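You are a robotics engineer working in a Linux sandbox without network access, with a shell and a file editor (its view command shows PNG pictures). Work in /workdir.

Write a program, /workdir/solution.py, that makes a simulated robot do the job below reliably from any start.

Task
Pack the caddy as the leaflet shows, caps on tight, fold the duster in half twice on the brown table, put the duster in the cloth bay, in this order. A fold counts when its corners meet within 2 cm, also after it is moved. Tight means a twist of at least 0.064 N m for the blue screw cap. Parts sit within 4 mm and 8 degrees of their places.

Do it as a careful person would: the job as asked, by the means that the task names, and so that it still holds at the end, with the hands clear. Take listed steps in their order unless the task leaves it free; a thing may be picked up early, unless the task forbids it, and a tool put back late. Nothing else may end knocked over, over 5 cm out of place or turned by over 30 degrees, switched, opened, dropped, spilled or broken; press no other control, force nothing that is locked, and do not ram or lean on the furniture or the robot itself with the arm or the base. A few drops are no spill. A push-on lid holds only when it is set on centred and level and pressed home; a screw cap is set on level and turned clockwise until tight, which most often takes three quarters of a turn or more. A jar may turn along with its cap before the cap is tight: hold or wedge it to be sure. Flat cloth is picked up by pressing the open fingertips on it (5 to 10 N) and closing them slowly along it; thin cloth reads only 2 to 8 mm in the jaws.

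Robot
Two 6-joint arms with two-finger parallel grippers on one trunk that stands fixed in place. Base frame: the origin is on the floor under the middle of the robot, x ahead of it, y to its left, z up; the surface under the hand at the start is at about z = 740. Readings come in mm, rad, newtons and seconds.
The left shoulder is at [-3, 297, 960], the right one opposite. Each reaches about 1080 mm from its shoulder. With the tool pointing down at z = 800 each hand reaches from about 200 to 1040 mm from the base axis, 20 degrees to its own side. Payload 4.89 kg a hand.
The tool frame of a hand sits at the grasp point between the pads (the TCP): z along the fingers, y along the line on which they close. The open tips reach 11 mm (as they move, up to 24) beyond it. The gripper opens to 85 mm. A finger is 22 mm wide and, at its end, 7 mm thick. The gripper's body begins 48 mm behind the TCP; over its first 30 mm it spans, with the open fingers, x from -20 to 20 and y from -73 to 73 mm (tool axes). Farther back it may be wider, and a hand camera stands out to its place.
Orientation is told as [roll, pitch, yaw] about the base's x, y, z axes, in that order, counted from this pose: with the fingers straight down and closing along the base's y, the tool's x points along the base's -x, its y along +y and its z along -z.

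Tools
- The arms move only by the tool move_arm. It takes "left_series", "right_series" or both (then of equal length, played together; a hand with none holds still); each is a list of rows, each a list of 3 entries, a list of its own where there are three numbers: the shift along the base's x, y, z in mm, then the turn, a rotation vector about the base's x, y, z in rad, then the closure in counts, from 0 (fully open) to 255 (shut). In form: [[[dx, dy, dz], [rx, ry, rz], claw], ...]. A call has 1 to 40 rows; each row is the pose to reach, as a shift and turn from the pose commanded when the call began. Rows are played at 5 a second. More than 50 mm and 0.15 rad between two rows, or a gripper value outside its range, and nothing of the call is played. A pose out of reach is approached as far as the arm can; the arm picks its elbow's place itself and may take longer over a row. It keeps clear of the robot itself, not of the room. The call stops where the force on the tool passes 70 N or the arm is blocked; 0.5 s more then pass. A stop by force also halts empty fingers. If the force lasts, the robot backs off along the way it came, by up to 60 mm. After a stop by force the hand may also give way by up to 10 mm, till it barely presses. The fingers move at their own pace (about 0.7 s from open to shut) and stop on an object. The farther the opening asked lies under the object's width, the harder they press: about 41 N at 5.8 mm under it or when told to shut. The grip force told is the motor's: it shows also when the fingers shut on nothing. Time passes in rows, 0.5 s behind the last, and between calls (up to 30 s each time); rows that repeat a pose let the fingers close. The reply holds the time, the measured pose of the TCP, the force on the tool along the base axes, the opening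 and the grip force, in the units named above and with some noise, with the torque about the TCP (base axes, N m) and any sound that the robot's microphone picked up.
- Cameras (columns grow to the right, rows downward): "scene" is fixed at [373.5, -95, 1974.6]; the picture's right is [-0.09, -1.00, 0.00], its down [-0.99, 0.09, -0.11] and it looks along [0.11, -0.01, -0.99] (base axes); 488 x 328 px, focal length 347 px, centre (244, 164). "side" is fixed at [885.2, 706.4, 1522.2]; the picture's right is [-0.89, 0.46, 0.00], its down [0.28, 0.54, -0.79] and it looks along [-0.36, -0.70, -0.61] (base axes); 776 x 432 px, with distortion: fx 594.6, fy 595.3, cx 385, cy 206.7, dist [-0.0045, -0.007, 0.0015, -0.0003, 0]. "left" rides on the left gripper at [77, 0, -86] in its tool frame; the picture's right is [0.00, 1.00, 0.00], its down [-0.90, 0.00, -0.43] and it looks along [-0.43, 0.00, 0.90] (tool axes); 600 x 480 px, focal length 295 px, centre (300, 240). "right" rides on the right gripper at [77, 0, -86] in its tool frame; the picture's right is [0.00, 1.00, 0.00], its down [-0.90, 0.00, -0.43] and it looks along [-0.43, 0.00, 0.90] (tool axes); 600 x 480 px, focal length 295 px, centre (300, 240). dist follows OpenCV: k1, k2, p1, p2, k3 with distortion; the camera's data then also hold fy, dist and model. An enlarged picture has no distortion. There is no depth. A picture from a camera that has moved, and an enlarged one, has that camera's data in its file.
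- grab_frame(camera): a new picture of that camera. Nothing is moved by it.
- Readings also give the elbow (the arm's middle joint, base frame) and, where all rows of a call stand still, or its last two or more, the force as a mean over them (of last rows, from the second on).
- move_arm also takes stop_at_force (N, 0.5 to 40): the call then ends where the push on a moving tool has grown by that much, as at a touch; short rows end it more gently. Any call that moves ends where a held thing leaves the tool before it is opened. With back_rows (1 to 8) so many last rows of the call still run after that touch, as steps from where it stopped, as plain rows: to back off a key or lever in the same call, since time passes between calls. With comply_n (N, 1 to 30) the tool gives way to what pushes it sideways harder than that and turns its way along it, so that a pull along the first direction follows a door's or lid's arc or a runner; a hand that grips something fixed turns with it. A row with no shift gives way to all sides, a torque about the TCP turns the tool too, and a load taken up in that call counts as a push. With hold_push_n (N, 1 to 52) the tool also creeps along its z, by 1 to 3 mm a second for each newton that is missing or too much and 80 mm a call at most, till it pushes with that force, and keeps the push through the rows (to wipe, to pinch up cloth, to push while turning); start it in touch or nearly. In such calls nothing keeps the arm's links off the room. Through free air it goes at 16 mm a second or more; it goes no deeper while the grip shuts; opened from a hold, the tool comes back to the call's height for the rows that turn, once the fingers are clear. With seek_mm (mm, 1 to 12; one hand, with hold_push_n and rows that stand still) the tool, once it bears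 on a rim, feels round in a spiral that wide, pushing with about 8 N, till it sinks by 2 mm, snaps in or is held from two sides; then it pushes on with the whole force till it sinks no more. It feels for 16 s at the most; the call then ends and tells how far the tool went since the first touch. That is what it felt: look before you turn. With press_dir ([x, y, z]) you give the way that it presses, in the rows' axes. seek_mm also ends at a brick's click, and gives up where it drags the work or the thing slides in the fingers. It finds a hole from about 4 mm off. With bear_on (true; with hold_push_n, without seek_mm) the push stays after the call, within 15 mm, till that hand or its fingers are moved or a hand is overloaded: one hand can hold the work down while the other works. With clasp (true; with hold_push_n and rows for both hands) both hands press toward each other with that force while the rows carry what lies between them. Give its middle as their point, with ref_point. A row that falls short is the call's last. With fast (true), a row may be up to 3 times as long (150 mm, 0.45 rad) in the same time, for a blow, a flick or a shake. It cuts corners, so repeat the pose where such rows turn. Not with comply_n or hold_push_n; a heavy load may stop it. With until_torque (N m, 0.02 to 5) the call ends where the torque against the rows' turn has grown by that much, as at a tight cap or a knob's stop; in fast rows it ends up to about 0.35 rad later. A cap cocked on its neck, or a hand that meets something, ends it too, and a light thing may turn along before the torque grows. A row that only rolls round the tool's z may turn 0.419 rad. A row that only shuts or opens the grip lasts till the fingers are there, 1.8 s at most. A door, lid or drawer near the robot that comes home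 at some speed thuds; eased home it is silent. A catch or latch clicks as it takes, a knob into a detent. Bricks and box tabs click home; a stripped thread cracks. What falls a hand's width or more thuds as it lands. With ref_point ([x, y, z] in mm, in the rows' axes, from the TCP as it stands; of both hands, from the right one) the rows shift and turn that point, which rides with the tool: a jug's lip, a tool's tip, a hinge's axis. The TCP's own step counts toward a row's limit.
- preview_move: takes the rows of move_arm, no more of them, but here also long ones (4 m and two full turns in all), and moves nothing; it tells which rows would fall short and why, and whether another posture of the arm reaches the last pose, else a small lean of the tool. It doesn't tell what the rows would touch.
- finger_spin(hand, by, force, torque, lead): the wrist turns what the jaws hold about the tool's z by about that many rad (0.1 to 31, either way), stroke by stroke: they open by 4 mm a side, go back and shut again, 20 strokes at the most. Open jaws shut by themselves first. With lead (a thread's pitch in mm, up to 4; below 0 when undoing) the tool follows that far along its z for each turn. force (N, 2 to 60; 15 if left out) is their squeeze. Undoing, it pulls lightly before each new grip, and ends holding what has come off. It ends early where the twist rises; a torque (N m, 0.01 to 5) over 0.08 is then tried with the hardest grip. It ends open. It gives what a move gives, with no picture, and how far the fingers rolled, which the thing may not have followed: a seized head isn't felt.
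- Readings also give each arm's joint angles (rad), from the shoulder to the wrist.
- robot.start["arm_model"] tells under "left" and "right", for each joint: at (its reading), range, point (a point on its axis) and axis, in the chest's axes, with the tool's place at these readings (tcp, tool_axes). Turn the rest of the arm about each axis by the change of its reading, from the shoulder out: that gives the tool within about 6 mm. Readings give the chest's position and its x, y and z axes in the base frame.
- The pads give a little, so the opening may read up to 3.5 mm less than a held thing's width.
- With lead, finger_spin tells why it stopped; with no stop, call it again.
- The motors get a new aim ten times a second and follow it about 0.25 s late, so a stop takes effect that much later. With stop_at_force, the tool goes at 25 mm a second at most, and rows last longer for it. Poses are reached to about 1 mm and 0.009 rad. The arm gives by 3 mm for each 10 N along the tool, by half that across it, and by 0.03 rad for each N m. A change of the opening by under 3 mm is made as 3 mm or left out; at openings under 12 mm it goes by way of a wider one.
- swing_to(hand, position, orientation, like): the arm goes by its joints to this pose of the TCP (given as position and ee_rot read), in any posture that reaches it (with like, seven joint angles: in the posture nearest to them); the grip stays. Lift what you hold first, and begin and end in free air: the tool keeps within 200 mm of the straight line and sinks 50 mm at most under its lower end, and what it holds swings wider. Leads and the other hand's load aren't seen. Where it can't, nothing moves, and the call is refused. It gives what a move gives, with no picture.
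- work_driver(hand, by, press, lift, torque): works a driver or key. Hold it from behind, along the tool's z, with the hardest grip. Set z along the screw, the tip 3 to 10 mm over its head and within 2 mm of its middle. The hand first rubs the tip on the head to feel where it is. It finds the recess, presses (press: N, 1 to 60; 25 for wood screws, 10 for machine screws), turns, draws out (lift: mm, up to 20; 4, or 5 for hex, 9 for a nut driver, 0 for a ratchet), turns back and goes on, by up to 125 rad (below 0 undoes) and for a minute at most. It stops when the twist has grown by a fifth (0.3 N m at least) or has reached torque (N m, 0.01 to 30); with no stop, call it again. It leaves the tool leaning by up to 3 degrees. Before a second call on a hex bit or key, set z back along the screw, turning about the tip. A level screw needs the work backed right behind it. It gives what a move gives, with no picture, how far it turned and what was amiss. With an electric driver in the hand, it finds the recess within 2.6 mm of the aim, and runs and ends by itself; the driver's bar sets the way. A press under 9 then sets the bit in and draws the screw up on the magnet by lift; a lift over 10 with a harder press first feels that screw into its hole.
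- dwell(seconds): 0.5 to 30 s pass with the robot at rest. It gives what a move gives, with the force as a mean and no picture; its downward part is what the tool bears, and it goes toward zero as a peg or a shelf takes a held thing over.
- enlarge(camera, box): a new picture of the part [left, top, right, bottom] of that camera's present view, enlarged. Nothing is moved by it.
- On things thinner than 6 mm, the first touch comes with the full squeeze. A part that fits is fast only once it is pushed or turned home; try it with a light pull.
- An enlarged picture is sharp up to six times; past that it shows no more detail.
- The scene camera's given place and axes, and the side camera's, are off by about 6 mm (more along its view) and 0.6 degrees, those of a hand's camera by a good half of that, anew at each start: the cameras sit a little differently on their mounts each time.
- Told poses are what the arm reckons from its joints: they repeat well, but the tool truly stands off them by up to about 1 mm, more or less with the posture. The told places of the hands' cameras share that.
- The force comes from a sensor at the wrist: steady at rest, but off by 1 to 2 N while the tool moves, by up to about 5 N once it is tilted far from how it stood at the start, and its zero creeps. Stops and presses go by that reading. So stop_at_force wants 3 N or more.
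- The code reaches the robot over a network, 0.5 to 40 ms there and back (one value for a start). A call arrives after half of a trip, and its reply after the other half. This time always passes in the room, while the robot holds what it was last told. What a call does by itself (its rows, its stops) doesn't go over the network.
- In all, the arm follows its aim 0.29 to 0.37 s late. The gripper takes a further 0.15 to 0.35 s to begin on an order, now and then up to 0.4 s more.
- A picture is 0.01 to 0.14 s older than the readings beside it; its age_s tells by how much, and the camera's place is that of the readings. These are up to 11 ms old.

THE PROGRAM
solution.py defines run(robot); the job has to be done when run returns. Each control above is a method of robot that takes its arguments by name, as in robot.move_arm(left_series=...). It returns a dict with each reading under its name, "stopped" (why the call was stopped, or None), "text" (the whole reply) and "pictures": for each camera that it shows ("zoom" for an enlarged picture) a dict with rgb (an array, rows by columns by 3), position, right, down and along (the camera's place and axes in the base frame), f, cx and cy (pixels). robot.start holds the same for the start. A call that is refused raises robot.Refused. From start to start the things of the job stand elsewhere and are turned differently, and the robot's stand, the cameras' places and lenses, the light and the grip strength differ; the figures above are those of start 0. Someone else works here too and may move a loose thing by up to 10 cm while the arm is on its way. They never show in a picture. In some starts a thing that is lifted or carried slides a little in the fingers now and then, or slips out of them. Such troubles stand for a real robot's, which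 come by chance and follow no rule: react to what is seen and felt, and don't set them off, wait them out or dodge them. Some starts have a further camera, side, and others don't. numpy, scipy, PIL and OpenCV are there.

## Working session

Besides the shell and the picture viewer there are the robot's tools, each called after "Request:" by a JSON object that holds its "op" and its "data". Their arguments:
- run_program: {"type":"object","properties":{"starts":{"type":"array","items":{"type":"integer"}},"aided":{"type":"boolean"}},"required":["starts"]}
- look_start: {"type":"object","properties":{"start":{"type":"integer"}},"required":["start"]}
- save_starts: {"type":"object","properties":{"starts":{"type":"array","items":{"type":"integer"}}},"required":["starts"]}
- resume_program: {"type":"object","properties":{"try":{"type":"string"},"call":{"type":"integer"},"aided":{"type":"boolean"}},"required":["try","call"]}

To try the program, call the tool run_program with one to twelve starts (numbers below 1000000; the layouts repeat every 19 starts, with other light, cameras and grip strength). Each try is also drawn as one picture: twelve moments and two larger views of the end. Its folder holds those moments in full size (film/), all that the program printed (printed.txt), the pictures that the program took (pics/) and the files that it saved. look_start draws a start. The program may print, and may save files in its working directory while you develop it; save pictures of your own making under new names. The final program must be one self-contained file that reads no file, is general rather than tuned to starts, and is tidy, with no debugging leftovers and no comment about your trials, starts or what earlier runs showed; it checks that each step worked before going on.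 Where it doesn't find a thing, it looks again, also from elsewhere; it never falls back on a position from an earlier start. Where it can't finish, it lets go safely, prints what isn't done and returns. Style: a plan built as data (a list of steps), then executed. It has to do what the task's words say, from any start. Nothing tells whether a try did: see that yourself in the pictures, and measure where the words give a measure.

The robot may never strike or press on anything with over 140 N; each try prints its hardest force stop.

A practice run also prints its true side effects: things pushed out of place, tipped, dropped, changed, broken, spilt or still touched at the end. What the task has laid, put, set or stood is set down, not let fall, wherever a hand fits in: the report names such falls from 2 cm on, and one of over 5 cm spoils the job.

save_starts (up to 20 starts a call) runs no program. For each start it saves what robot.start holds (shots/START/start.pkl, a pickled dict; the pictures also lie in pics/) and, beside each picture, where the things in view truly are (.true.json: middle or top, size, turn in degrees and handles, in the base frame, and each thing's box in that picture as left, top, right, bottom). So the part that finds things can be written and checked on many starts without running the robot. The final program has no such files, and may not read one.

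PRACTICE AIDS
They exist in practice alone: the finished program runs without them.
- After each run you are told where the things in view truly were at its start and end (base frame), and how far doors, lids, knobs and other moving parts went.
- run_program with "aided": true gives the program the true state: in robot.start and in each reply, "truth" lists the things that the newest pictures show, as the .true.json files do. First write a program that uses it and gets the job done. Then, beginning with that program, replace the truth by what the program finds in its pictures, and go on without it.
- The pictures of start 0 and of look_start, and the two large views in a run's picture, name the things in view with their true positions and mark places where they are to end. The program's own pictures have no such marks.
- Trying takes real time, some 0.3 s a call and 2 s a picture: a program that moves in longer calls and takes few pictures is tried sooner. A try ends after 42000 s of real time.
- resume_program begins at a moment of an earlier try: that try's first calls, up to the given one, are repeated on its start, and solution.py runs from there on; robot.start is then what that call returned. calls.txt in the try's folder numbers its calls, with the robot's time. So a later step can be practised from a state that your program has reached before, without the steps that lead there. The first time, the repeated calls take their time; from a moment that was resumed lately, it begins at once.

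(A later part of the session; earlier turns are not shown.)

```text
    fits = [(fit([view], shape, pose, [slide(across, 0, 0.5), *freedoms], self.screens(pose), pads), gain)
             ~~~^^^^^^^^^^^^^^^^^^^^^^^^^^^^^^^^^^^^^^^^^^^^^^^^^^^^^^^^^^^^^^^^^^^^^^^^^^^^^^^^^^^
  File "solution.py", line 1842, in fit
    cv2.putText(im,'q%.2f'%r[1],(5,470),0,.6,(255,255,0),2); cv2.imwrite('fit_%03d_%s.jpg'%(v.call,'c' if shape is CADDY else '%d'%shape.height),im[...,::-1])
                                                                                                                                   ^^^^^^^^^^^^
AttributeError: 'Squeezed' object has no attribute 'height'

start 26: the program crashed; ended at 91 s after 33 calls; force stops 0; side effects: kit swabs is still touched; picture: runs/032_start26/film.png
truly, at the start (base frame, mm): dropper bottle middle [461.0, -157.0, 785.0], turned -103.0 degrees; red spray can middle [311.0, -93.0, 793.0], turned 116.0 degrees; dust blower middle [427.0, -336.0, 796.0], turned -159.0 degrees; polish jar middle [452.0, -419.0, 764.0], turned -75.0 degrees; swab tube middle [486.0, -579.0, 778.0], turned 178.0 degrees; soft dusting brush middle [340.0, -473.0, 759.0], turned -8.0 degrees; stiff flux brush middle [376.0, -478.0, 759.0], turned -8.0 degrees; blue screw cap middle [468.0, -216.0, 750.0], turned -124.0 degrees; red snap cap middle [345.0, -271.0, 755.0], turned 174.0 degrees; green push cap middle [337.0, -332.0, 748.0], turned 151.0 degrees; duster middle [533.0, 80.0, 741.0], its own corners [[368.0, 249.0, 742.0], [367.0, -74.0, 741.0], [690.0, -82.0, 741.0], [691.0, 241.0, 741.0]], 100% lying open; brown table top [644.0, -170.0, 740.0], turned -90.0 degrees; cloth bay top [609.0, -283.0, 746.0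], turned -90.0 degrees; brush rest middle [361.0, -461.0, 749.0], turned -98.0 degrees; teal caddy middle [609.0, -360.0, 766.0], turned -90.0 degrees
truly, at the end (base frame, mm): dropper bottle middle [461.0, -157.0, 785.0], turned -103.0 degrees; red spray can middle [311.0, -93.0, 793.0], turned 116.0 degrees; dust blower middle [427.0, -336.0, 796.0], turned -159.0 degrees; polish jar middle [452.0, -419.0, 764.0], turned -75.0 degrees; swab tube middle [677.0, -499.0, 818.0], turned 178.0 degrees; soft dusting brush middle [340.0, -473.0, 759.0], turned -8.0 degrees; stiff flux brush middle [376.0, -478.0, 759.0], turned -8.0 degrees; blue screw cap middle [468.0, -216.0, 750.0], turned -124.0 degrees; red snap cap middle [345.0, -271.0, 755.0], turned 174.0 degrees; green push cap middle [337.0, -332.0, 748.0], turned 151.0 degrees; duster middle [533.0, 80.0, 741.0], its own corners [[368.0, 249.0, 742.0], [367.0, -74.0, 741.0], [690.0, -82.0, 741.0], [691.0, 241.0, 741.0]], 100% lying open; brown table top [644.0, -170.0, 740.0], turned -90.0 degrees; cloth bay top [609.0, -283.0, 746.0], turned -90.0 degrees; teal caddy middle [609.0, -360.0, 766.0], turned -90.0 degrees; cleaning kit leaflet middle [830.0, -310.0, 873.0], turned -89.0 degrees; label middle [552.0, 375.0, 815.0], turned -90.0 degrees
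truly, parts that move: mailer right inner wall turns from 90 (shut) to 0 (open) degrees: 0 at the start, 0 to 0 on the way, 0 at the end; mailer right wall top turns from 90 (shut) to 0 (open) degrees: 0 at the start, 0 to 0 on the way, 0 at the end
Traceback (most recent call last):
  File "solution.py", line 1931, in run
    try: steps(st,PLAN)
         ~~~~~^^^^^^^^^
  File "solution.py", line 1922, in steps
    getattr(st,m)(*a); save2(st); break
    ~~~~~~~~~~~~~^^^^
  File "solution.py", line 1348, in seat
    self.take_aim(self.seat_pose(seat).p + EZ * depth)
    ~~~~~~~~~~~~~^^^^^^^^^^^^^^^^^^^^^^^^^^^^^^^^^^^^^
  File "solution.py", line 1324, in take_aim
    self.look_again_at_hold(view)
    ~~~~~~~~~~~~~~~~~~~~~~~^^^^^^
  File "solution.py", line 1857, in g
    r=o(s,*a,**k); f(s,r,*a); return r
  File "solution.py", line 1238, in look_again_at_hold
    fits = [(fit([view], shape, pose, [slide(across, 0, 0.5), *freedoms], self.screens(pose), pads), gain)
             ~~~^^^^^^^^^^^^^^^^^^^^^^^^^^^^^^^^^^^^^^^^^^^^^^^^^^^^^^^^^^^^^^^^^^^^^^^^^^^^^^^^^^^
  File "solution.py", line 1842, in fit
    cv2.putText(im,'q%.2f'%r[1],(5,470),0,.6,(255,255,0),2); cv2.imwrite('fit_%03d_%s.jpg'%(v.call,'c' if shape is CADDY else '%d'%shape.height),im[...,::-1])
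                                                                                                                                   ^^^^^^^^^^^^
AttributeError: 'Squeezed' object has no attribute 'height'

start 28: the program crashed; ended at 165 s after 46 calls; force stops 0; side effects: kit swab cap is still touched; picture: runs/032_start28/film.png
truly, at the start (base frame, mm): dropper bottle middle [526.0, -212.0, 785.0], turned 101.0 degrees; red spray can middle [600.0, -306.0, 793.0], turned -70.0 degrees; dust blower middle [604.0, -468.0, 796.0], turned -93.0 degrees; polish jar middle [599.0, -553.0, 764.0], turned -98.0 degrees; swab tube middle [502.0, -616.0, 778.0], turned 142.0 degrees; soft dusting brush middle [486.0, -494.0, 759.0], turned 4.0 degrees; stiff flux brush middle [522.0, -492.0, 759.0], turned 4.0 degrees; blue screw cap middle [605.0, -238.0, 750.0], turned 103.0 degrees; red snap cap middle [521.0, -309.0, 755.0], turned -9.0 degrees; green push cap middle [643.0, -632.0, 748.0], turned -140.0 degrees; duster middle [713.0, 30.0, 741.0], its own corners [[529.0, 179.0, 742.0], [564.0, -142.0, 741.0], [886.0, -113.0, 741.0], [851.0, 208.0, 741.0]], 100% lying open; brown table top [794.0, -220.0, 740.0], turned -90.0 degrees; cloth bay top [759.0, -333.0, 746.0], turned -90.0 degrees; brush rest middle [504.0, -478.0, 749.0], turned -86.0 degrees
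truly, at the end (base frame, mm): dropper bottle middle [526.0, -212.0, 785.0], turned 101.0 degrees; red spray can middle [600.0, -306.0, 793.0], turned -70.0 degrees; dust blower middle [604.0, -468.0, 796.0], turned -93.0 degrees; polish jar middle [599.0, -553.0, 764.0], turned -98.0 degrees; swab tube middle [502.0, -616.0, 778.0], turned 142.0 degrees; soft dusting brush middle [486.0, -494.0, 759.0], turned 4.0 degrees; stiff flux brush middle [522.0, -492.0, 759.0], turned 4.0 degrees; blue screw cap middle [605.0, -238.0, 750.0], turned 103.0 degrees; red snap cap middle [521.0, -309.0, 755.0], turned -9.0 degrees; green push cap middle [713.0, -278.0, 774.0], turned -140.0 degrees; duster middle [713.0, 30.0, 741.0], its own corners [[529.0, 179.0, 742.0], [564.0, -142.0, 741.0], [886.0, -113.0, 741.0], [851.0, 208.0, 741.0]], 100% lying open; brown table top [794.0, -220.0, 740.0], turned -90.0 degrees; cloth bay top [759.0, -333.0, 746.0], turned -90.0 degrees; teal caddy middle [759.0, -410.0, 766.0], turned -90.0 degrees; brush rest middle [504.0, -478.0, 749.0], turned -86.0 degrees; cleaning kit leaflet middle [1012.0, -320.0, 873.0], turned -86.0 degrees
truly, parts that move: mailer right front ear turns from 90 (shut) to 0 (open) degrees: -0 at the start, -0 to -0 on the way, -0 at the end; mailer front wall turns from 90 (shut) to 0 (open) degrees: 0 at the start, 0 to 0 on the way, 0 at the end; mailer right outer wall turns from 90 (shut) to 0 (open) degrees: -0 at the start, -0 to -0 on the way, -0 at the end
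Traceback (most recent call last):
  File "solution.py", line 1931, in run
    try: steps(st,PLAN)
         ~~~~~^^^^^^^^^
  File "solution.py", line 1922, in steps
    getattr(st,m)(*a); save2(st); break
    ~~~~~~~~~~~~~^^^^
  File "solution.py", line 1319, in make_room
    self.move_to_stopover(name, lambda pose: True)
    ~~~~~~~~~~~~~~~~~~~~~^^^^^^^^^^^^^^^^^^^^^^^^^
  File "solution.py", line 1821, in g
    try: r=f(*a,**k)
           ~^^^^^^^^
  File "solution.py", line 1293, in move_to_stopover
    return self.set_down(stopover)
           ~~~~~~~~~~~~~^^^^^^^^^^
  File "solution.py", line 1283, in set_down
    self.look_again_at_hold(self.look_at_held())
    ~~~~~~~~~~~~~~~~~~~~~~~^^^^^^^^^^^^^^^^^^^^^
  File "solution.py", line 1857, in g
    r=o(s,*a,**k); f(s,r,*a); return r
  File "solution.py", line 1238, in look_again_at_hold
    fits = [(fit([view], shape, pose, [slide(across, 0, 0.5), *freedoms], self.screens(pose), pads), gain)
             ~~~^^^^^^^^^^^^^^^^^^^^^^^^^^^^^^^^^^^^^^^^^^^^^^^^^^^^^^^^^^^^^^^^^^^^^^^^^^^^^^^^^^^
  File "solution.py", line 1842, in fit
    cv2.putText(im,'q%.2f'%r[1],(5,470),0,.6,(255,255,0),2); cv2.imwrite('fit_%03d_%s.jpg'%(v.call,'c' if shape is CADDY else '%d'%shape.height),im[...,::-1])
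                                                                                                                                   ^^^^^^^^^^^^
AttributeError: 'Squeezed' object has no attribute 'height'

start 29: the program crashed; ended at 89 s after 33 calls; force stops 0; side effects: kit swabs is still touched; picture: runs/032_start29/film.png
truly, at the start (base frame, mm): dropper bottle middle [426.0, -310.0, 785.0], turned -79.0 degrees; red spray can middle [434.0, -378.0, 793.0], turned -79.0 degrees; dust blower middle [431.0, -478.0, 796.0], turned -79.0 degrees; polish jar middle [352.0, -247.0, 764.0], turned 94.0 degrees; swab tube middle [491.0, -689.0, 778.0], turned -55.0 degrees; soft dusting brush middle [352.0, -608.0, 759.0], turned -13.0 degrees; stiff flux brush middle [387.0, -616.0, 759.0], turned -13.0 degrees; blue screw cap middle [494.0, -236.0, 750.0], turned 42.0 degrees; red snap cap middle [349.0, -320.0, 755.0], turned -10.0 degrees; green push cap middle [335.0, -394.0, 748.0], turned -100.0 degrees; duster middle [554.0, -30.0, 741.0], its own corners [[378.0, 128.0, 742.0], [397.0, -195.0, 741.0], [720.0, -182.0, 741.0], [701.0, 141.0, 741.0]], 100% lying open; brown table top [644.0, -270.0, 740.0], turned -90.0 degrees; cloth bay top [609.0, -383.0, 746.0], turned -90.0 degrees; brush rest middle [373.0, -597.0, 749.0], turned -103.0 degrees; teal caddy middle [609.0, -460.0, 766.0], turned -90.0 degrees; label middle [552.0, 275.0, 815.0], turned -90.0 degrees
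truly, at the end (base frame, mm): dropper bottle middle [426.0, -310.0, 785.0], turned -79.0 degrees; red spray can middle [434.0, -378.0, 793.0], turned -79.0 degrees; dust blower middle [431.0, -478.0, 796.0], turned -79.0 degrees; polish jar middle [352.0, -247.0, 764.0], turned 94.0 degrees; swab tube middle [677.0, -601.0, 818.0], turned -55.0 degrees; soft dusting brush middle [352.0, -608.0, 759.0], turned -13.0 degrees; stiff flux brush middle [387.0, -616.0, 759.0], turned -13.0 degrees; blue screw cap middle [494.0, -236.0, 750.0], turned 42.0 degrees; red snap cap middle [349.0, -320.0, 755.0], turned -10.0 degrees; green push cap middle [335.0, -394.0, 748.0], turned -100.0 degrees; duster middle [554.0, -30.0, 741.0], its own corners [[378.0, 128.0, 742.0], [397.0, -195.0, 741.0], [720.0, -182.0, 741.0], [701.0, 141.0, 741.0]], 100% lying open; brown table top [644.0, -270.0, 740.0], turned -90.0 degrees; cloth bay top [609.0, -383.0, 746.0], turned -90.0 degrees; teal caddy middle [609.0, -460.0, 766.0], turned -90.0 degrees; cleaning kit leaflet middle [841.0, -428.0, 873.0], turned -88.0 degrees; brush rest middle [373.0, -597.0, 749.0], turned -103.0 degrees
truly, parts that move: mailer right outer wall turns from 90 (shut) to 0 (open) degrees: -0 at the start, -0 to -0 on the way, -0 at the end; mailer right inner wall turns from 90 (shut) to 0 (open) degrees: 0 at the start, 0 to 0 on the way, 0 at the end
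Traceback (most recent call last):
  File "solution.py", line 1931, in run
    try: steps(st,PLAN)
         ~~~~~^^^^^^^^^
  File "solution.py", line 1922, in steps
    getattr(st,m)(*a); save2(st); break
    ~~~~~~~~~~~~~^^^^
  File "solution.py", line 1348, in seat
    self.take_aim(self.seat_pose(seat).p + EZ * depth)
    ~~~~~~~~~~~~~^^^^^^^^^^^^^^^^^^^^^^^^^^^^^^^^^^^^^
  File "solution.py", line 1324, in take_aim
    self.look_again_at_hold(view)
    ~~~~~~~~~~~~~~~~~~~~~~~^^^^^^
  File "solution.py", line 1857, in g
    r=o(s,*a,**k); f(s,r,*a); return r
  File "solution.py", line 1238, in look_again_at_hold
    fits = [(fit([view], shape, pose, [slide(across, 0, 0.5), *freedoms], self.screens(pose), pads), gain)
             ~~~^^^^^^^^^^^^^^^^^^^^^^^^^^^^^^^^^^^^^^^^^^^^^^^^^^^^^^^^^^^^^^^^^^^^^^^^^^^^^^^^^^^
  File "solution.py", line 1842, in fit
    cv2.putText(im,'q%.2f'%r[1],(5,470),0,.6,(255,255,0),2); cv2.imwrite('fit_%03d_%s.jpg'%(v.call,'c' if shape is CADDY else '%d'%shape.height),im[...,::-1])
                                                                                                                                   ^^^^^^^^^^^^
AttributeError: 'Squeezed' object has no attribute 'height'

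start 31: the program crashed; ended at 94 s after 33 calls; force stops 0; side effects: kit swabs is still touched; picture: runs/032_start31/film.png
truly, at the start (base frame, mm): dropper bottle middle [580.0, -298.0, 785.0], turned -116.0 degrees; red spray can middle [547.0, -405.0, 793.0], turned -128.0 degrees; dust blower middle [590.0, -515.0, 796.0], turned -100.0 degrees; polish jar middle [600.0, -629.0, 764.0], turned 131.0 degrees; swab tube middle [560.0, -739.0, 778.0], turned 141.0 degrees; soft dusting brush middle [481.0, -615.0, 759.0], turned 6.0 degrees; stiff flux brush middle [517.0, -611.0, 759.0], turned 6.0 degrees; blue screw cap middle [519.0, -305.0, 750.0], turned -83.0 degrees; red snap cap middle [492.0, -727.0, 755.0], turned -5.0 degrees; green push cap middle [498.0, -472.0, 748.0], turned -100.0 degrees; duster middle [683.0, -79.0, 741.0], its own corners [[513.0, 85.0, 742.0], [521.0, -238.0, 741.0], [844.0, -237.0, 741.0], [837.0, 86.0, 741.0]], 100% lying open; brown table top [794.0, -320.0, 740.0], turned -90.0 degrees; cloth bay top [759.0, -433.0, 746.0], turned -90.0 degrees; brush rest middle [498.0, -598.0, 749.0], turned -84.0 degrees; label middle [702.0, 225.0, 815.0], turned -90.0 degrees; wire reel middle [554.0, 245.0, 750.0], turned -90.0 degrees
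truly, at the end (base frame, mm): dropper bottle middle [580.0, -298.0, 785.0], turned -116.0 degrees; red spray can middle [547.0, -405.0, 793.0], turned -128.0 degrees; dust blower middle [590.0, -515.0, 796.0], turned -100.0 degrees; polish jar middle [600.0, -629.0, 764.0], turned 131.0 degrees; swab tube middle [826.0, -650.0, 819.0], turned 141.0 degrees; soft dusting brush middle [481.0, -615.0, 759.0], turned 6.0 degrees; stiff flux brush middle [517.0, -611.0, 759.0], turned 6.0 degrees; blue screw cap middle [519.0, -305.0, 750.0], turned -83.0 degrees; red snap cap middle [492.0, -727.0, 755.0], turned -5.0 degrees; green push cap middle [498.0, -472.0, 748.0], turned -100.0 degrees; duster middle [683.0, -79.0, 741.0], its own corners [[513.0, 85.0, 742.0], [521.0, -238.0, 741.0], [844.0, -237.0, 741.0], [837.0, 86.0, 741.0]], 100% lying open; brown table top [794.0, -320.0, 740.0], turned -90.0 degrees; cloth bay top [759.0, -433.0, 746.0], turned -90.0 degrees; teal caddy middle [759.0, -510.0, 766.0], turned -90.0 degrees; cleaning kit leaflet middle [982.0, -462.0, 873.0], turned -88.0 degrees; brush rest middle [498.0, -598.0, 749.0], turned -84.0 degrees
truly, parts that move: mailer front wall turns from 90 (shut) to 0 (open) degrees: 0 at the start, 0 to 0 on the way, 0 at the end; mailer right front ear turns from 90 (shut) to 0 (open) degrees: -0 at the start, -0 to -0 on the way, -0 at the end
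Traceback (most recent call last):
  File "solution.py", line 1931, in run
    try: steps(st,PLAN)
         ~~~~~^^^^^^^^^
  File "solution.py", line 1922, in steps
    getattr(st,m)(*a); save2(st); break
    ~~~~~~~~~~~~~^^^^
  File "solution.py", line 1348, in seat
    self.take_aim(self.seat_pose(seat).p + EZ * depth)
    ~~~~~~~~~~~~~^^^^^^^^^^^^^^^^^^^^^^^^^^^^^^^^^^^^^
  File "solution.py", line 1324, in take_aim
    self.look_again_at_hold(view)
    ~~~~~~~~~~~~~~~~~~~~~~~^^^^^^
  File "solution.py", line 1857, in g
    r=o(s,*a,**k); f(s,r,*a); return r
  File "solution.py", line 1238, in look_again_at_hold
    fits = [(fit([view], shape, pose, [slide(across, 0, 0.5), *freedoms], self.screens(pose), pads), gain)
             ~~~^^^^^^^^^^^^^^^^^^^^^^^^^^^^^^^^^^^^^^^^^^^^^^^^^^^^^^^^^^^^^^^^^^^^^^^^^^^^^^^^^^^
  File "solution.py", line 1842, in fit
    cv2.putText(im,'q%.2f'%r[1],(5,470),0,.6,(255,255,0),2); cv2.imwrite('fit_%03d_%s.jpg'%(v.call,'c' if shape is CADDY else '%d'%shape.height),im[...,::-1])
                                                                                                                                   ^^^^^^^^^^^^
AttributeError: 'Squeezed' object has no attribute 'height'

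start 35: the program crashed; ended at 92 s after 33 calls; force stops 0; side effects: kit swabs is still touched; picture: runs/032_start35/film.png
truly, at the start (base frame, mm): dropper bottle middle [422.0, -198.0, 785.0], turned 20.0 degrees; red spray can middle [451.0, -320.0, 793.0], turned 176.0 degrees; dust blower middle [451.0, -407.0, 796.0], turned -81.0 degrees; polish jar middle [457.0, -488.0, 764.0], turned -88.0 degrees; swab tube middle [441.0, -551.0, 778.0], turned -160.0 degrees; soft dusting brush middle [342.0, -503.0, 759.0], turned -3.0 degrees; stiff flux brush middle [378.0, -505.0, 759.0], turned -3.0 degrees; blue screw cap middle [355.0, -201.0, 750.0], turned -77.0 degrees; red snap cap middle [360.0, -322.0, 755.0], turned 147.0 degrees; green push cap middle [345.0, -389.0, 748.0], turned -6.0 degrees; duster middle [528.0, 26.0, 741.0], its own corners [[337.0, 167.0, 742.0], [388.0, -153.0, 741.0], [708.0, -109.0, 741.0], [658.0, 210.0, 741.0]], 100% lying open; brown table top [644.0, -220.0, 740.0], turned -90.0 degrees; cloth bay top [609.0, -333.0, 746.0], turned -90.0 degrees; brush rest middle [361.0, -489.0, 749.0], turned -93.0 degrees; teal caddy middle [609.0, -410.0, 766.0], turned -90.0 degrees
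truly, at the end (base frame, mm): dropper bottle middle [422.0, -198.0, 785.0], turned 20.0 degrees; red spray can middle [451.0, -320.0, 793.0], turned 176.0 degrees; dust blower middle [451.0, -407.0, 796.0], turned -81.0 degrees; polish jar middle [457.0, -488.0, 764.0], turned -88.0 degrees; swab tube middle [678.0, -549.0, 819.0], turned -161.0 degrees; soft dusting brush middle [342.0, -503.0, 759.0], turned -3.0 degrees; stiff flux brush middle [378.0, -505.0, 759.0], turned -3.0 degrees; blue screw cap middle [355.0, -201.0, 750.0], turned -77.0 degrees; red snap cap middle [360.0, -322.0, 755.0], turned 147.0 degrees; green push cap middle [345.0, -389.0, 748.0], turned -6.0 degrees; duster middle [528.0, 26.0, 741.0], its own corners [[337.0, 167.0, 742.0], [388.0, -153.0, 741.0], [708.0, -109.0, 741.0], [658.0, 210.0, 741.0]], 100% lying open; brown table top [644.0, -220.0, 740.0], turned -90.0 degrees; cloth bay top [609.0, -333.0, 746.0], turned -90.0 degrees; teal caddy middle [609.0, -410.0, 766.0], turned -90.0 degrees; cleaning kit leaflet middle [850.0, -360.0, 873.0], turned -97.0 degrees; mailer right outer wall middle [456.0, 530.0, 741.0], turned to -0.0 degrees (shut 90.0, open 0.0)
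truly, parts that move: mailer right outer wall turns from 90 (shut) to 0 (open) degrees: -0 at the start, -0 to -0 on the way, -0 at the end; mailer right wall top turns from 90 (shut) to 0 (open) degrees: 0 at the start, 0 to 0 on the way, 0 at the end; mailer right front ear turns from 90 (shut) to 0 (open) degrees: -0 at the start, -0 to -0 on the way, -0 at the end
Traceback (most recent call last):
  File "solution.py", line 1931, in run
    try: steps(st,PLAN)
         ~~~~~^^^^^^^^^
  File "solution.py", line 1922, in steps
    getattr(st,m)(*a); save2(st); break
    ~~~~~~~~~~~~~^^^^
  File "solution.py", line 1348, in seat
    self.take_aim(self.seat_pose(seat).p + EZ * depth)
    ~~~~~~~~~~~~~^^^^^^^^^^^^^^^^^^^^^^^^^^^^^^^^^^^^^
  File "solution.py", line 1324, in take_aim
    self.look_again_at_hold(view)
    ~~~~~~~~~~~~~~~~~~~~~~~^^^^^^
  File "solution.py", line 1857, in g
    r=o(s,*a,**k); f(s,r,*a); return r
  File "solution.py", line 1238, in look_again_at_hold
    fits = [(fit([view], shape, pose, [slide(across, 0, 0.5), *freedoms], self.screens(pose), pads), gain)
             ~~~^^^^^^^^^^^^^^^^^^^^^^^^^^^^^^^^^^^^^^^^^^^^^^^^^^^^^^^^^^^^^^^^^^^^^^^^^^^^^^^^^^^
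  File "solution.py", line 1842, in fit
    cv2.putText(im,'q%.2f'%r[1],(5,470),0,.6,(255,255,0),2); cv2.imwrite('fit_%03d_%s.jpg'%(v.call,'c' if shape is CADDY else '%d'%shape.height),im[...,::-1])
                                                                                                                                   ^^^^^^^^^^^^
AttributeError: 'Squeezed' object has no attribute 'height'

start 36: the program crashed; ended at 89 s after 33 calls; force stops 0; side effects: kit swabs is still touched; picture: runs/032_start36/film.png
truly, at the start (base frame, mm): dropper bottle middle [563.0, -271.0, 785.0], turned -45.0 degrees; red spray can middle [550.0, -368.0, 793.0], turned -81.0 degrees; dust blower middle [554.0, -477.0, 796.0], turned -87.0 degrees; polish jar middle [556.0, -574.0, 764.0], turned -4.0 degrees; swab tube middle [525.0, -687.0, 778.0], turned 27.0 degrees; soft dusting brush middle [455.0, -563.0, 759.0], turned 4.0 degrees; stiff flux brush middle [491.0, -561.0, 759.0], turned 4.0 degrees; blue screw cap middle [462.0, -248.0, 750.0], turned -167.0 degrees; red snap cap middle [451.0, -333.0, 755.0], turned -28.0 degrees; green push cap middle [480.0, -407.0, 748.0], turned -111.0 degrees; duster middle [611.0, -9.0, 741.0], its own corners [[438.0, 153.0, 742.0], [450.0, -170.0, 741.0], [773.0, -164.0, 741.0], [761.0, 159.0, 741.0]], 100% lying open; brown table top [744.0, -270.0, 740.0], turned -90.0 degrees; cloth bay top [709.0, -383.0, 746.0], turned -90.0 degrees; brush rest middle [472.0, -547.0, 749.0], turned -86.0 degrees; teal caddy middle [709.0, -460.0, 766.0], turned -90.0 degrees; label middle [652.0, 275.0, 815.0], turned -90.0 degrees
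truly, at the end (base frame, mm): dropper bottle middle [563.0, -271.0, 785.0], turned -45.0 degrees; red spray can middle [550.0, -368.0, 793.0], turned -81.0 degrees; dust blower middle [554.0, -477.0, 796.0], turned -87.0 degrees; polish jar middle [556.0, -574.0, 764.0], turned -4.0 degrees; swab tube middle [777.0, -600.0, 818.0], turned 27.0 degrees; soft dusting brush middle [455.0, -563.0, 759.0], turned 4.0 degrees; stiff flux brush middle [491.0, -561.0, 759.0], turned 4.0 degrees; blue screw cap middle [462.0, -248.0, 750.0], turned -167.0 degrees; red snap cap middle [451.0, -333.0, 755.0], turned -28.0 degrees; green push cap middle [480.0, -407.0, 748.0], turned -111.0 degrees; duster middle [611.0, -9.0, 741.0], its own corners [[438.0, 153.0, 742.0], [450.0, -170.0, 741.0], [773.0, -164.0, 741.0], [761.0, 159.0, 741.0]], 100% lying open; brown table top [744.0, -270.0, 740.0], turned -90.0 degrees; cloth bay top [709.0, -383.0, 746.0], turned -90.0 degrees; teal caddy middle [709.0, -460.0, 766.0], turned -90.0 degrees; cleaning kit leaflet middle [954.0, -472.0, 873.0], turned -87.0 degrees; brush rest middle [472.0, -547.0, 749.0], turned -86.0 degrees
truly, parts that move: mailer right outer wall turns from 90 (shut) to 0 (open) degrees: -0 at the start, -0 to -0 on the way, -0 at the end; mailer right inner wall turns from 90 (shut) to 0 (open) degrees: 0 at the start, 0 to 0 on the way, 0 at the end
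Traceback (most recent call last):
  File "solution.py", line 1931, in run
    try: steps(st,PLAN)
         ~~~~~^^^^^^^^^
  File "solution.py", line 1922, in steps
    getattr(st,m)(*a); save2(st); break
    ~~~~~~~~~~~~~^^^^
  File "solution.py", line 1348, in seat
    self.take_aim(self.seat_pose(seat).p + EZ * depth)
    ~~~~~~~~~~~~~^^^^^^^^^^^^^^^^^^^^^^^^^^^^^^^^^^^^^
  File "solution.py", line 1324, in take_aim
    self.look_again_at_hold(view)
    ~~~~~~~~~~~~~~~~~~~~~~~^^^^^^
  File "solution.py", line 1857, in g
    r=o(s,*a,**k); f(s,r,*a); return r
  File "solution.py", line 1238, in look_again_at_hold
    fits = [(fit([view], shape, pose, [slide(across, 0, 0.5), *freedoms], self.screens(pose), pads), gain)
             ~~~^^^^^^^^^^^^^^^^^^^^^^^^^^^^^^^^^^^^^^^^^^^^^^^^^^^^^^^^^^^^^^^^^^^^^^^^^^^^^^^^^^^
  File "solution.py", line 1842, in fit
    cv2.putText(im,'q%.2f'%r[1],(5,470),0,.6,(255,255,0),2); cv2.imwrite('fit_%03d_%s.jpg'%(v.call,'c' if shape is CADDY else '%d'%shape.height),im[...,::-1])
                                                                                                                                   ^^^^^^^^^^^^
AttributeError: 'Squeezed' object has no attribute 'height'
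```

```bash
cd /workdir && ls && wc -l src/*.py dev/*.py && cat mk.sh && cat dev/hooks.py dev/tr.py dev/resume.py dev/full.py
```

```text
dev
mk.sh
pics
runs
shots
solution.py
src
start0
tools
view
   124 src/10_base.py
   193 src/20_shapes.py
   247 src/30_vision.py
   176 src/40_motion.py
   311 src/50_station.py
   442 src/60_packing.py
   266 src/70_duster.py
    24 src/90_plan.py
    61 dev/cl.py
     6 dev/cloth.py
    24 dev/colstat.py
     8 dev/d0.py
    13 dev/d0b.py
    28 dev/d1.py
    30 dev/d2.py
    31 dev/d3.py
    12 dev/d4.py
    17 dev/d5.py
    16 dev/d6.py
    26 dev/d7.py
    39 dev/d8.py
    24 dev/d9.py
    10 dev/e1.py
    26 dev/e2.py
    28 dev/e3.py
     5 dev/e4.py
    13 dev/e5.py
    20 dev/e6.py
    56 dev/full.py
    64 dev/geo.py
    80 dev/h1.py
    54 dev/h2.py
    43 dev/h3.py
    59 dev/h4.py
    19 dev/holdset.py
    69 dev/hooks.py
    82 dev/hx.py
    32 dev/lib.py
    42 dev/mini.py
   176 dev/old70.py
    13 dev/p1.py
    24 dev/pin.py
    17 dev/prof.py
     7 dev/prof2.py
    47 dev/prof3.py
    19 dev/prof4.py
     9 dev/resume.py
    15 dev/t1.py
    18 dev/t10.py
     8 dev/t11.py
    13 dev/t2.py
     9 dev/t3.py
    10 dev/t4.py
    14 dev/t5.py
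    30 dev/t6.py
    22 dev/t7.py
     4 dev/t8.py
     5 dev/t9.py
    15 dev/tr.py
    11 dev/trd.py
     3 dev/v.py
    10 dev/v2.py
     8 dev/v3.py
     7 dev/v4.py
    10 dev/vv.py
  3344 total
#!/bin/bash
# dev build: mk.sh <entry>
cd /workdir; cat src/[1-9]*.py dev/hooks.py dev/tr.py dev/resume.py dev/$1.py > solution.py; mkdir -p /tmp/ld; cd /tmp/ld; python -c "import runpy; runpy.run_path('/workdir/solution.py')['run']; print('loads')"

# ======================= development hooks (not part of the final program)
import pickle, time, functools, os
np.set_printoptions(precision=2,suppress=True,linewidth=170)
TN={'dropper bottle':'dropper bottle','spray can':'red spray can','dust blower':'dust blower','polish jar':'polish jar','swab tube':'swab tube','blue cap':'blue screw cap','red cap':'red snap cap','green cap':'green push cap','blue brush':'soft dusting brush','black brush':'stiff flux brush'}
LOG=open('log.txt','w'); TRUE={}; NCALL=[0]; NOW=[0.0]; T0=time.time(); DUMP=[]
def log(*a):
    print('[%d %.0fs]'%(NCALL[0],NOW[0]),*[('%.2f'%x if isinstance(x,(float,np.floating)) else x) for x in a],file=LOG,flush=True)
class Spy:
    def __init__(s,r):
        pickle.dump(r.start,open('start.pkl','wb')); s.r=r; s.start=r.start; s.Refused=r.Refused; s.note(r.start)
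    def note(s,r):
        for t in r.get('truth') or []: TRUE[t['name']]=t
        NOW[0]=r.get('time_s',NOW[0])
    def __getattr__(s,n):
        def call(**k):
            r=getattr(s.r,n)(**k); NCALL[0]+=1; s.note(r)
            opts={a:b for a,b in k.items() if 'series' not in a and a not in('camera','box')}
            extra=[l for l in r['text'].split('\n') if l and not l.startswith(('left_','right_','chest','time_s','right joints','left joints','taken','stopped','head pan')) and 'times; it has' not in l]
            if opts or r['stopped'] or extra:
                h='left' if 'left_series' in k and 'right_series' not in k else 'right'
                log('   ',n,opts,'->',(r['stopped'] or '').replace('the force on the tool changed by as much as was asked; the commanded pose now','TOUCH')[:110],extra or '',*([np.array(r[h+'_position']),'F',np.array(r[h+'_force']),'Tz',r[h+'_wrist_torque'][2],'w',r[h+'_opening']] if h+'_position' in r else []))
            return r
        return call
def brief(x):
    if isinstance(x,Pose): return 'P(%s ax %s)'%(x.p,x.axis)
    if isinstance(x,(float,np.floating)): return '%.2f'%x
    if isinstance(x,(tuple,list)): return '('+', '.join(brief(y) for y in x[:6])+')'
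    if isinstance(x,View): return 'view'
    if isinstance(x,(Hand,Station,Lathe,Caddy,Part)): return getattr(x,'name','.')
    return str(x)[:90]
def trace(cls,*names):
    for n in names:
        def wrap(f,n=n):
            @functools.wraps(f)
            def g(*a,**k):
                t=time.process_time()
                try: r=f(*a,**k)
                except Exception as e: log(n,[x for x in a if isinstance(x,str)],'RAISED',repr(e)); raise
                nm=[x for x in a if isinstance(x,str)]; tr=TRUE.get(TN.get(nm[0])) if nm else None
                log(n,*nm,'->',brief(r),('true %s t%s'%(tr['centre'],tr['tilt']) if tr else ''),'(%.1fs)'%(time.process_time()-t) if time.process_time()-t>1 else '')
                return r
            return g
        if cls is None: globals()[n]=wrap(globals()[n])
        else: setattr(cls,n,wrap(getattr(cls,n)))
def vdict(v):
    return dict(rgb=cv2.imencode('.png',v.rgb)[1],position=v.told.p,right=v.told.R[:,0],down=v.told.R[:,1],along=v.told.R[:,2],f=v.focal[0],cx=v.centre[0],cy=v.centre[1],cam=(v.camera.p,v.camera.R),hand=v.hand and (v.hand.p,v.hand.R),w=v.opening,call=getattr(v,'call',0),corners=TRUE.get('duster',{}).get('own_corners'))
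VIEWS={}
_vi=View.__init__
def _init(s,*a,**k):
    _vi(s,*a,**k); s.call=NCALL[0]; VIEWS[s.call]=vdict(s)
View.__init__=_init
_fit=fit
def fit(views,shape,pose,freedoms,others=(),pivot=None):
    r=_fit(views,shape,pose,freedoms,others,pivot)
    if len(views)==1 and views[0].focal[0]>296:
        v=views[0]; im=(255*(v.rgb/255.)**.75).astype(np.uint8)
        for u in v.project(visible_contour(v,shape,r[0],others)[0]): cv2.circle(im,(int(u[0]),int(u[1])),1,(0,255,255),-1)
        cv2.putText(im,'q%.2f'%r[1],(5,470),0,.6,(255,255,0),2); cv2.imwrite('fit_%03d_%s.jpg'%(v.call,'c' if shape is CADDY else '%d'%shape.height),im[...,::-1])
    return r
def save(st,tag='state'):
    pickle.dump(dict(caddy=st.caddy and (st.caddy.p,st.caddy.R),table=st.table and (st.table.p,st.table.R),wall=st.wall,front=st.front,far_end=st.far_end,mount=st.right.mount,parts={n:(p.pose and (p.pose.p,p.pose.R),p.packed) for n,p in st.parts.items()}),open(tag+'.pkl','wb'))
def done(st):
    save(st); pickle.dump(VIEWS,open('views.pkl','wb')); log('END real %.0fs'%(time.time()-T0))
def report(st):
    log('caddy',st.caddy.p,'yaw',math.degrees(rotvec(st.caddy.R)[2]),'wall',st.wall,'mount',st.right.mount,'true bay',TRUE.get('cloth bay',{}).get('top'))
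    for n,p in st.parts.items():
        t=TRUE.get(TN[n]); c=None if p.pose is None else p.pose.out(EZ*p.shape.height/2)
        log('  ',n,c,'err',None if c is None or not t else c-t['centre'])
trace(Station,'find_again','find_caddy_again'); trace(Packer,'confirm','press_on','tighten','recover','move_to_stopover')
def wrap_after(cls,n,f):
    o=getattr(cls,n)
    def g(s,*a,**k):
        r=o(s,*a,**k); f(s,r,*a); return r
    setattr(cls,n,g)
def tru(s,n,po):
    t=TRUE.get(TN[n]); return '%s t%s'%(po.out(EZ*s.parts[n].shape.height/2)-t['centre'],t['tilt']) if t else None
wrap_after(Packer,'look_again_at_hold',lambda s,r,*a: log('   hold',s.held,brief(s.right.pose@s.hold),'err',tru(s,s.held,s.right.pose@s.hold)))
wrap_after(Station,'follow_caddy',lambda s,r,*a: log('   caddy',s.caddy.p))
wrap_after(Packer,'note_hold',lambda s,r,*a: log('   held',s.held,'w',s.right.opening,'tool',brief(s.right.pose),'hold',brief(s.hold),'err',tru(s,s.held,s.right.pose@s.hold)))
wrap_after(Packer,'lower_onto',lambda s,r,*a: log('   lowered: above',s.above(a[0])))
wrap_after(Station,'gone',lambda s,r,*a: r and log('   GONE',r))
wrap_after(Station,'caddy_in_place',lambda s,r,*a: r or log('   CADDY NOT IN PLACE'))
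wrap_after(Station,'refine',lambda s,r,*a: len(a[1])==1 and log('   refine',a[0],'score',r[1],'err',tru(s,a[0],r[0])))
def restore(robot,run,tag,cls=None):
    s=int(run.split('start')[1]); spy=Spy(robot); first=pickle.load(open(f'/workdir/shots/{s%19}/start.pkl','rb')) if s<19 else pickle.load(open(f'/workdir/runs/{run}/start.pkl','rb'))
    if 'right_position' not in robot.start: now=robot.dwell(seconds=0.5)
    else: now=robot.start
    spy.start={**first,**{k:v for k,v in now.items() if k!='pictures'}}
    st=(cls or Packer)(spy); d=pickle.load(open(f'/workdir/runs/{run}/{tag}.pkl','rb'))
    st.caddy=Pose(*d['caddy']); st.table=Pose(*d.get('table',d['caddy'])); st.wall=d['wall']; st.right.mount=d['mount']; st.front=d.get('front',-316); st.far_end=d.get('far_end',622)
    for n,(po,pk) in d['parts'].items(): st.parts[n].pose=po and Pose(*po); st.parts[n].packed=pk
    return st
import json,glob,traceback
def corners(): return np.array(TRUE['duster']['own_corners'])
def layout():
    for s in range(19):
        for f in glob.glob(f'/workdir/shots/{s}/pics/*.true.json'):
            d=json.load(open(f))
            for t in (d if isinstance(d,list) else d.get('things',d)):
                if t['name']=='duster' and np.abs(np.array(t['own_corners'])-corners()).max()<2.5: return s
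def show(st,tag):
    if 'duster' not in TRUE: return log('##',tag)
    c=corners(); d=c[:,None]-c; D=TRUE['duster']
    log('##',tag,'3d %.0f'%np.linalg.norm(d,axis=-1).max(),'c1',st.table.into(c[1]).round().astype(int).tolist(),'rel',(c[[2,3,0]]-c[1]).round().astype(int).tolist(),'top',int(D['top_z']),'open',D['lies_open'],'w',st.right.opening)
def peek(st,tag): st.right.look(); show(st,tag)
wrap_after(Folder,'find_duster',lambda s,r,*a: show(s,'seen'))
wrap_after(Folder,'hook_poses',lambda s,r,*a: log('hook',a[0],r[0][:,2],r[0][:,1],r[1],s.table.into(r[2][2])))
PEEK=[None,0]
def peeky(n):
    o=getattr(Hand,n)
    def g(h,*a,**k):
        top=PEEK[1]==0; PEEK[1]+=1
        try: r=o(h,*a,**k)
        finally: PEEK[1]-=1
        if PEEK[0] and top: peek(*PEEK[0])
        return r
    setattr(Hand,n,g)
for n in('go','play','follow','set_opening'): peeky(n)
wrap_after(Folder,'hook_poses',lambda s,r,*a: PEEK.__setitem__(0,(s,'hook')))
def quick(st):
    st.find_caddy(); st.calibrate_camera(); st.wall=-257; st.front=-315
    for n,p in st.parts.items():
        t=TRUE.get(TN[n])
        if t and p.stands: p.pose=Pose(np.r_[t['centre'][:2],740.])
def save2(st):
    save(st,'state_%03d'%NCALL[0]); pickle.dump(dict(duster_at=st.duster_at,depth=st.depth,crease=st.crease),open('duster_%03d.pkl'%NCALL[0],'wb'))
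def variant(s):
    V=eval(open('/workdir/dev/variant').read()).get(s,{}); log('layout',s,V)
    for k,v in V.items():
        if k in HOOK: HOOK[k]=v
        elif k[:3] in('f1_','f2_'): setattr(FIRST_FOLD if k[1]=='1' else SECOND_FOLD,k[3:],v)
        else: globals()[k]=v
def steps(st,plan):
    for what,m,a in plan:
        for k in range(3):
            try:
                log('=====',what); PEEK[0]=(st,m) if m in('draw_into_bay','release_corners') else None
                getattr(st,m)(*a); save2(st); break
            except (Failed,st.robot.Refused) as e:
                log('FAILED',e); print('FAILED',what,e); PEEK[0]=None
                try: st.recover()
                except Failed as e: log('RECOVER FAILED',e)
        if m=='survey': report(st)
    PEEK[0]=None; st.find_duster(300,8); log('## end',(st.caddy@Pose(CADDY.BAY)).into(TRUE['duster']['centre']))
def run(robot):
    st=Folder(Spy(robot)); variant(layout())
    try: steps(st,PLAN)
    finally: done(st)
```

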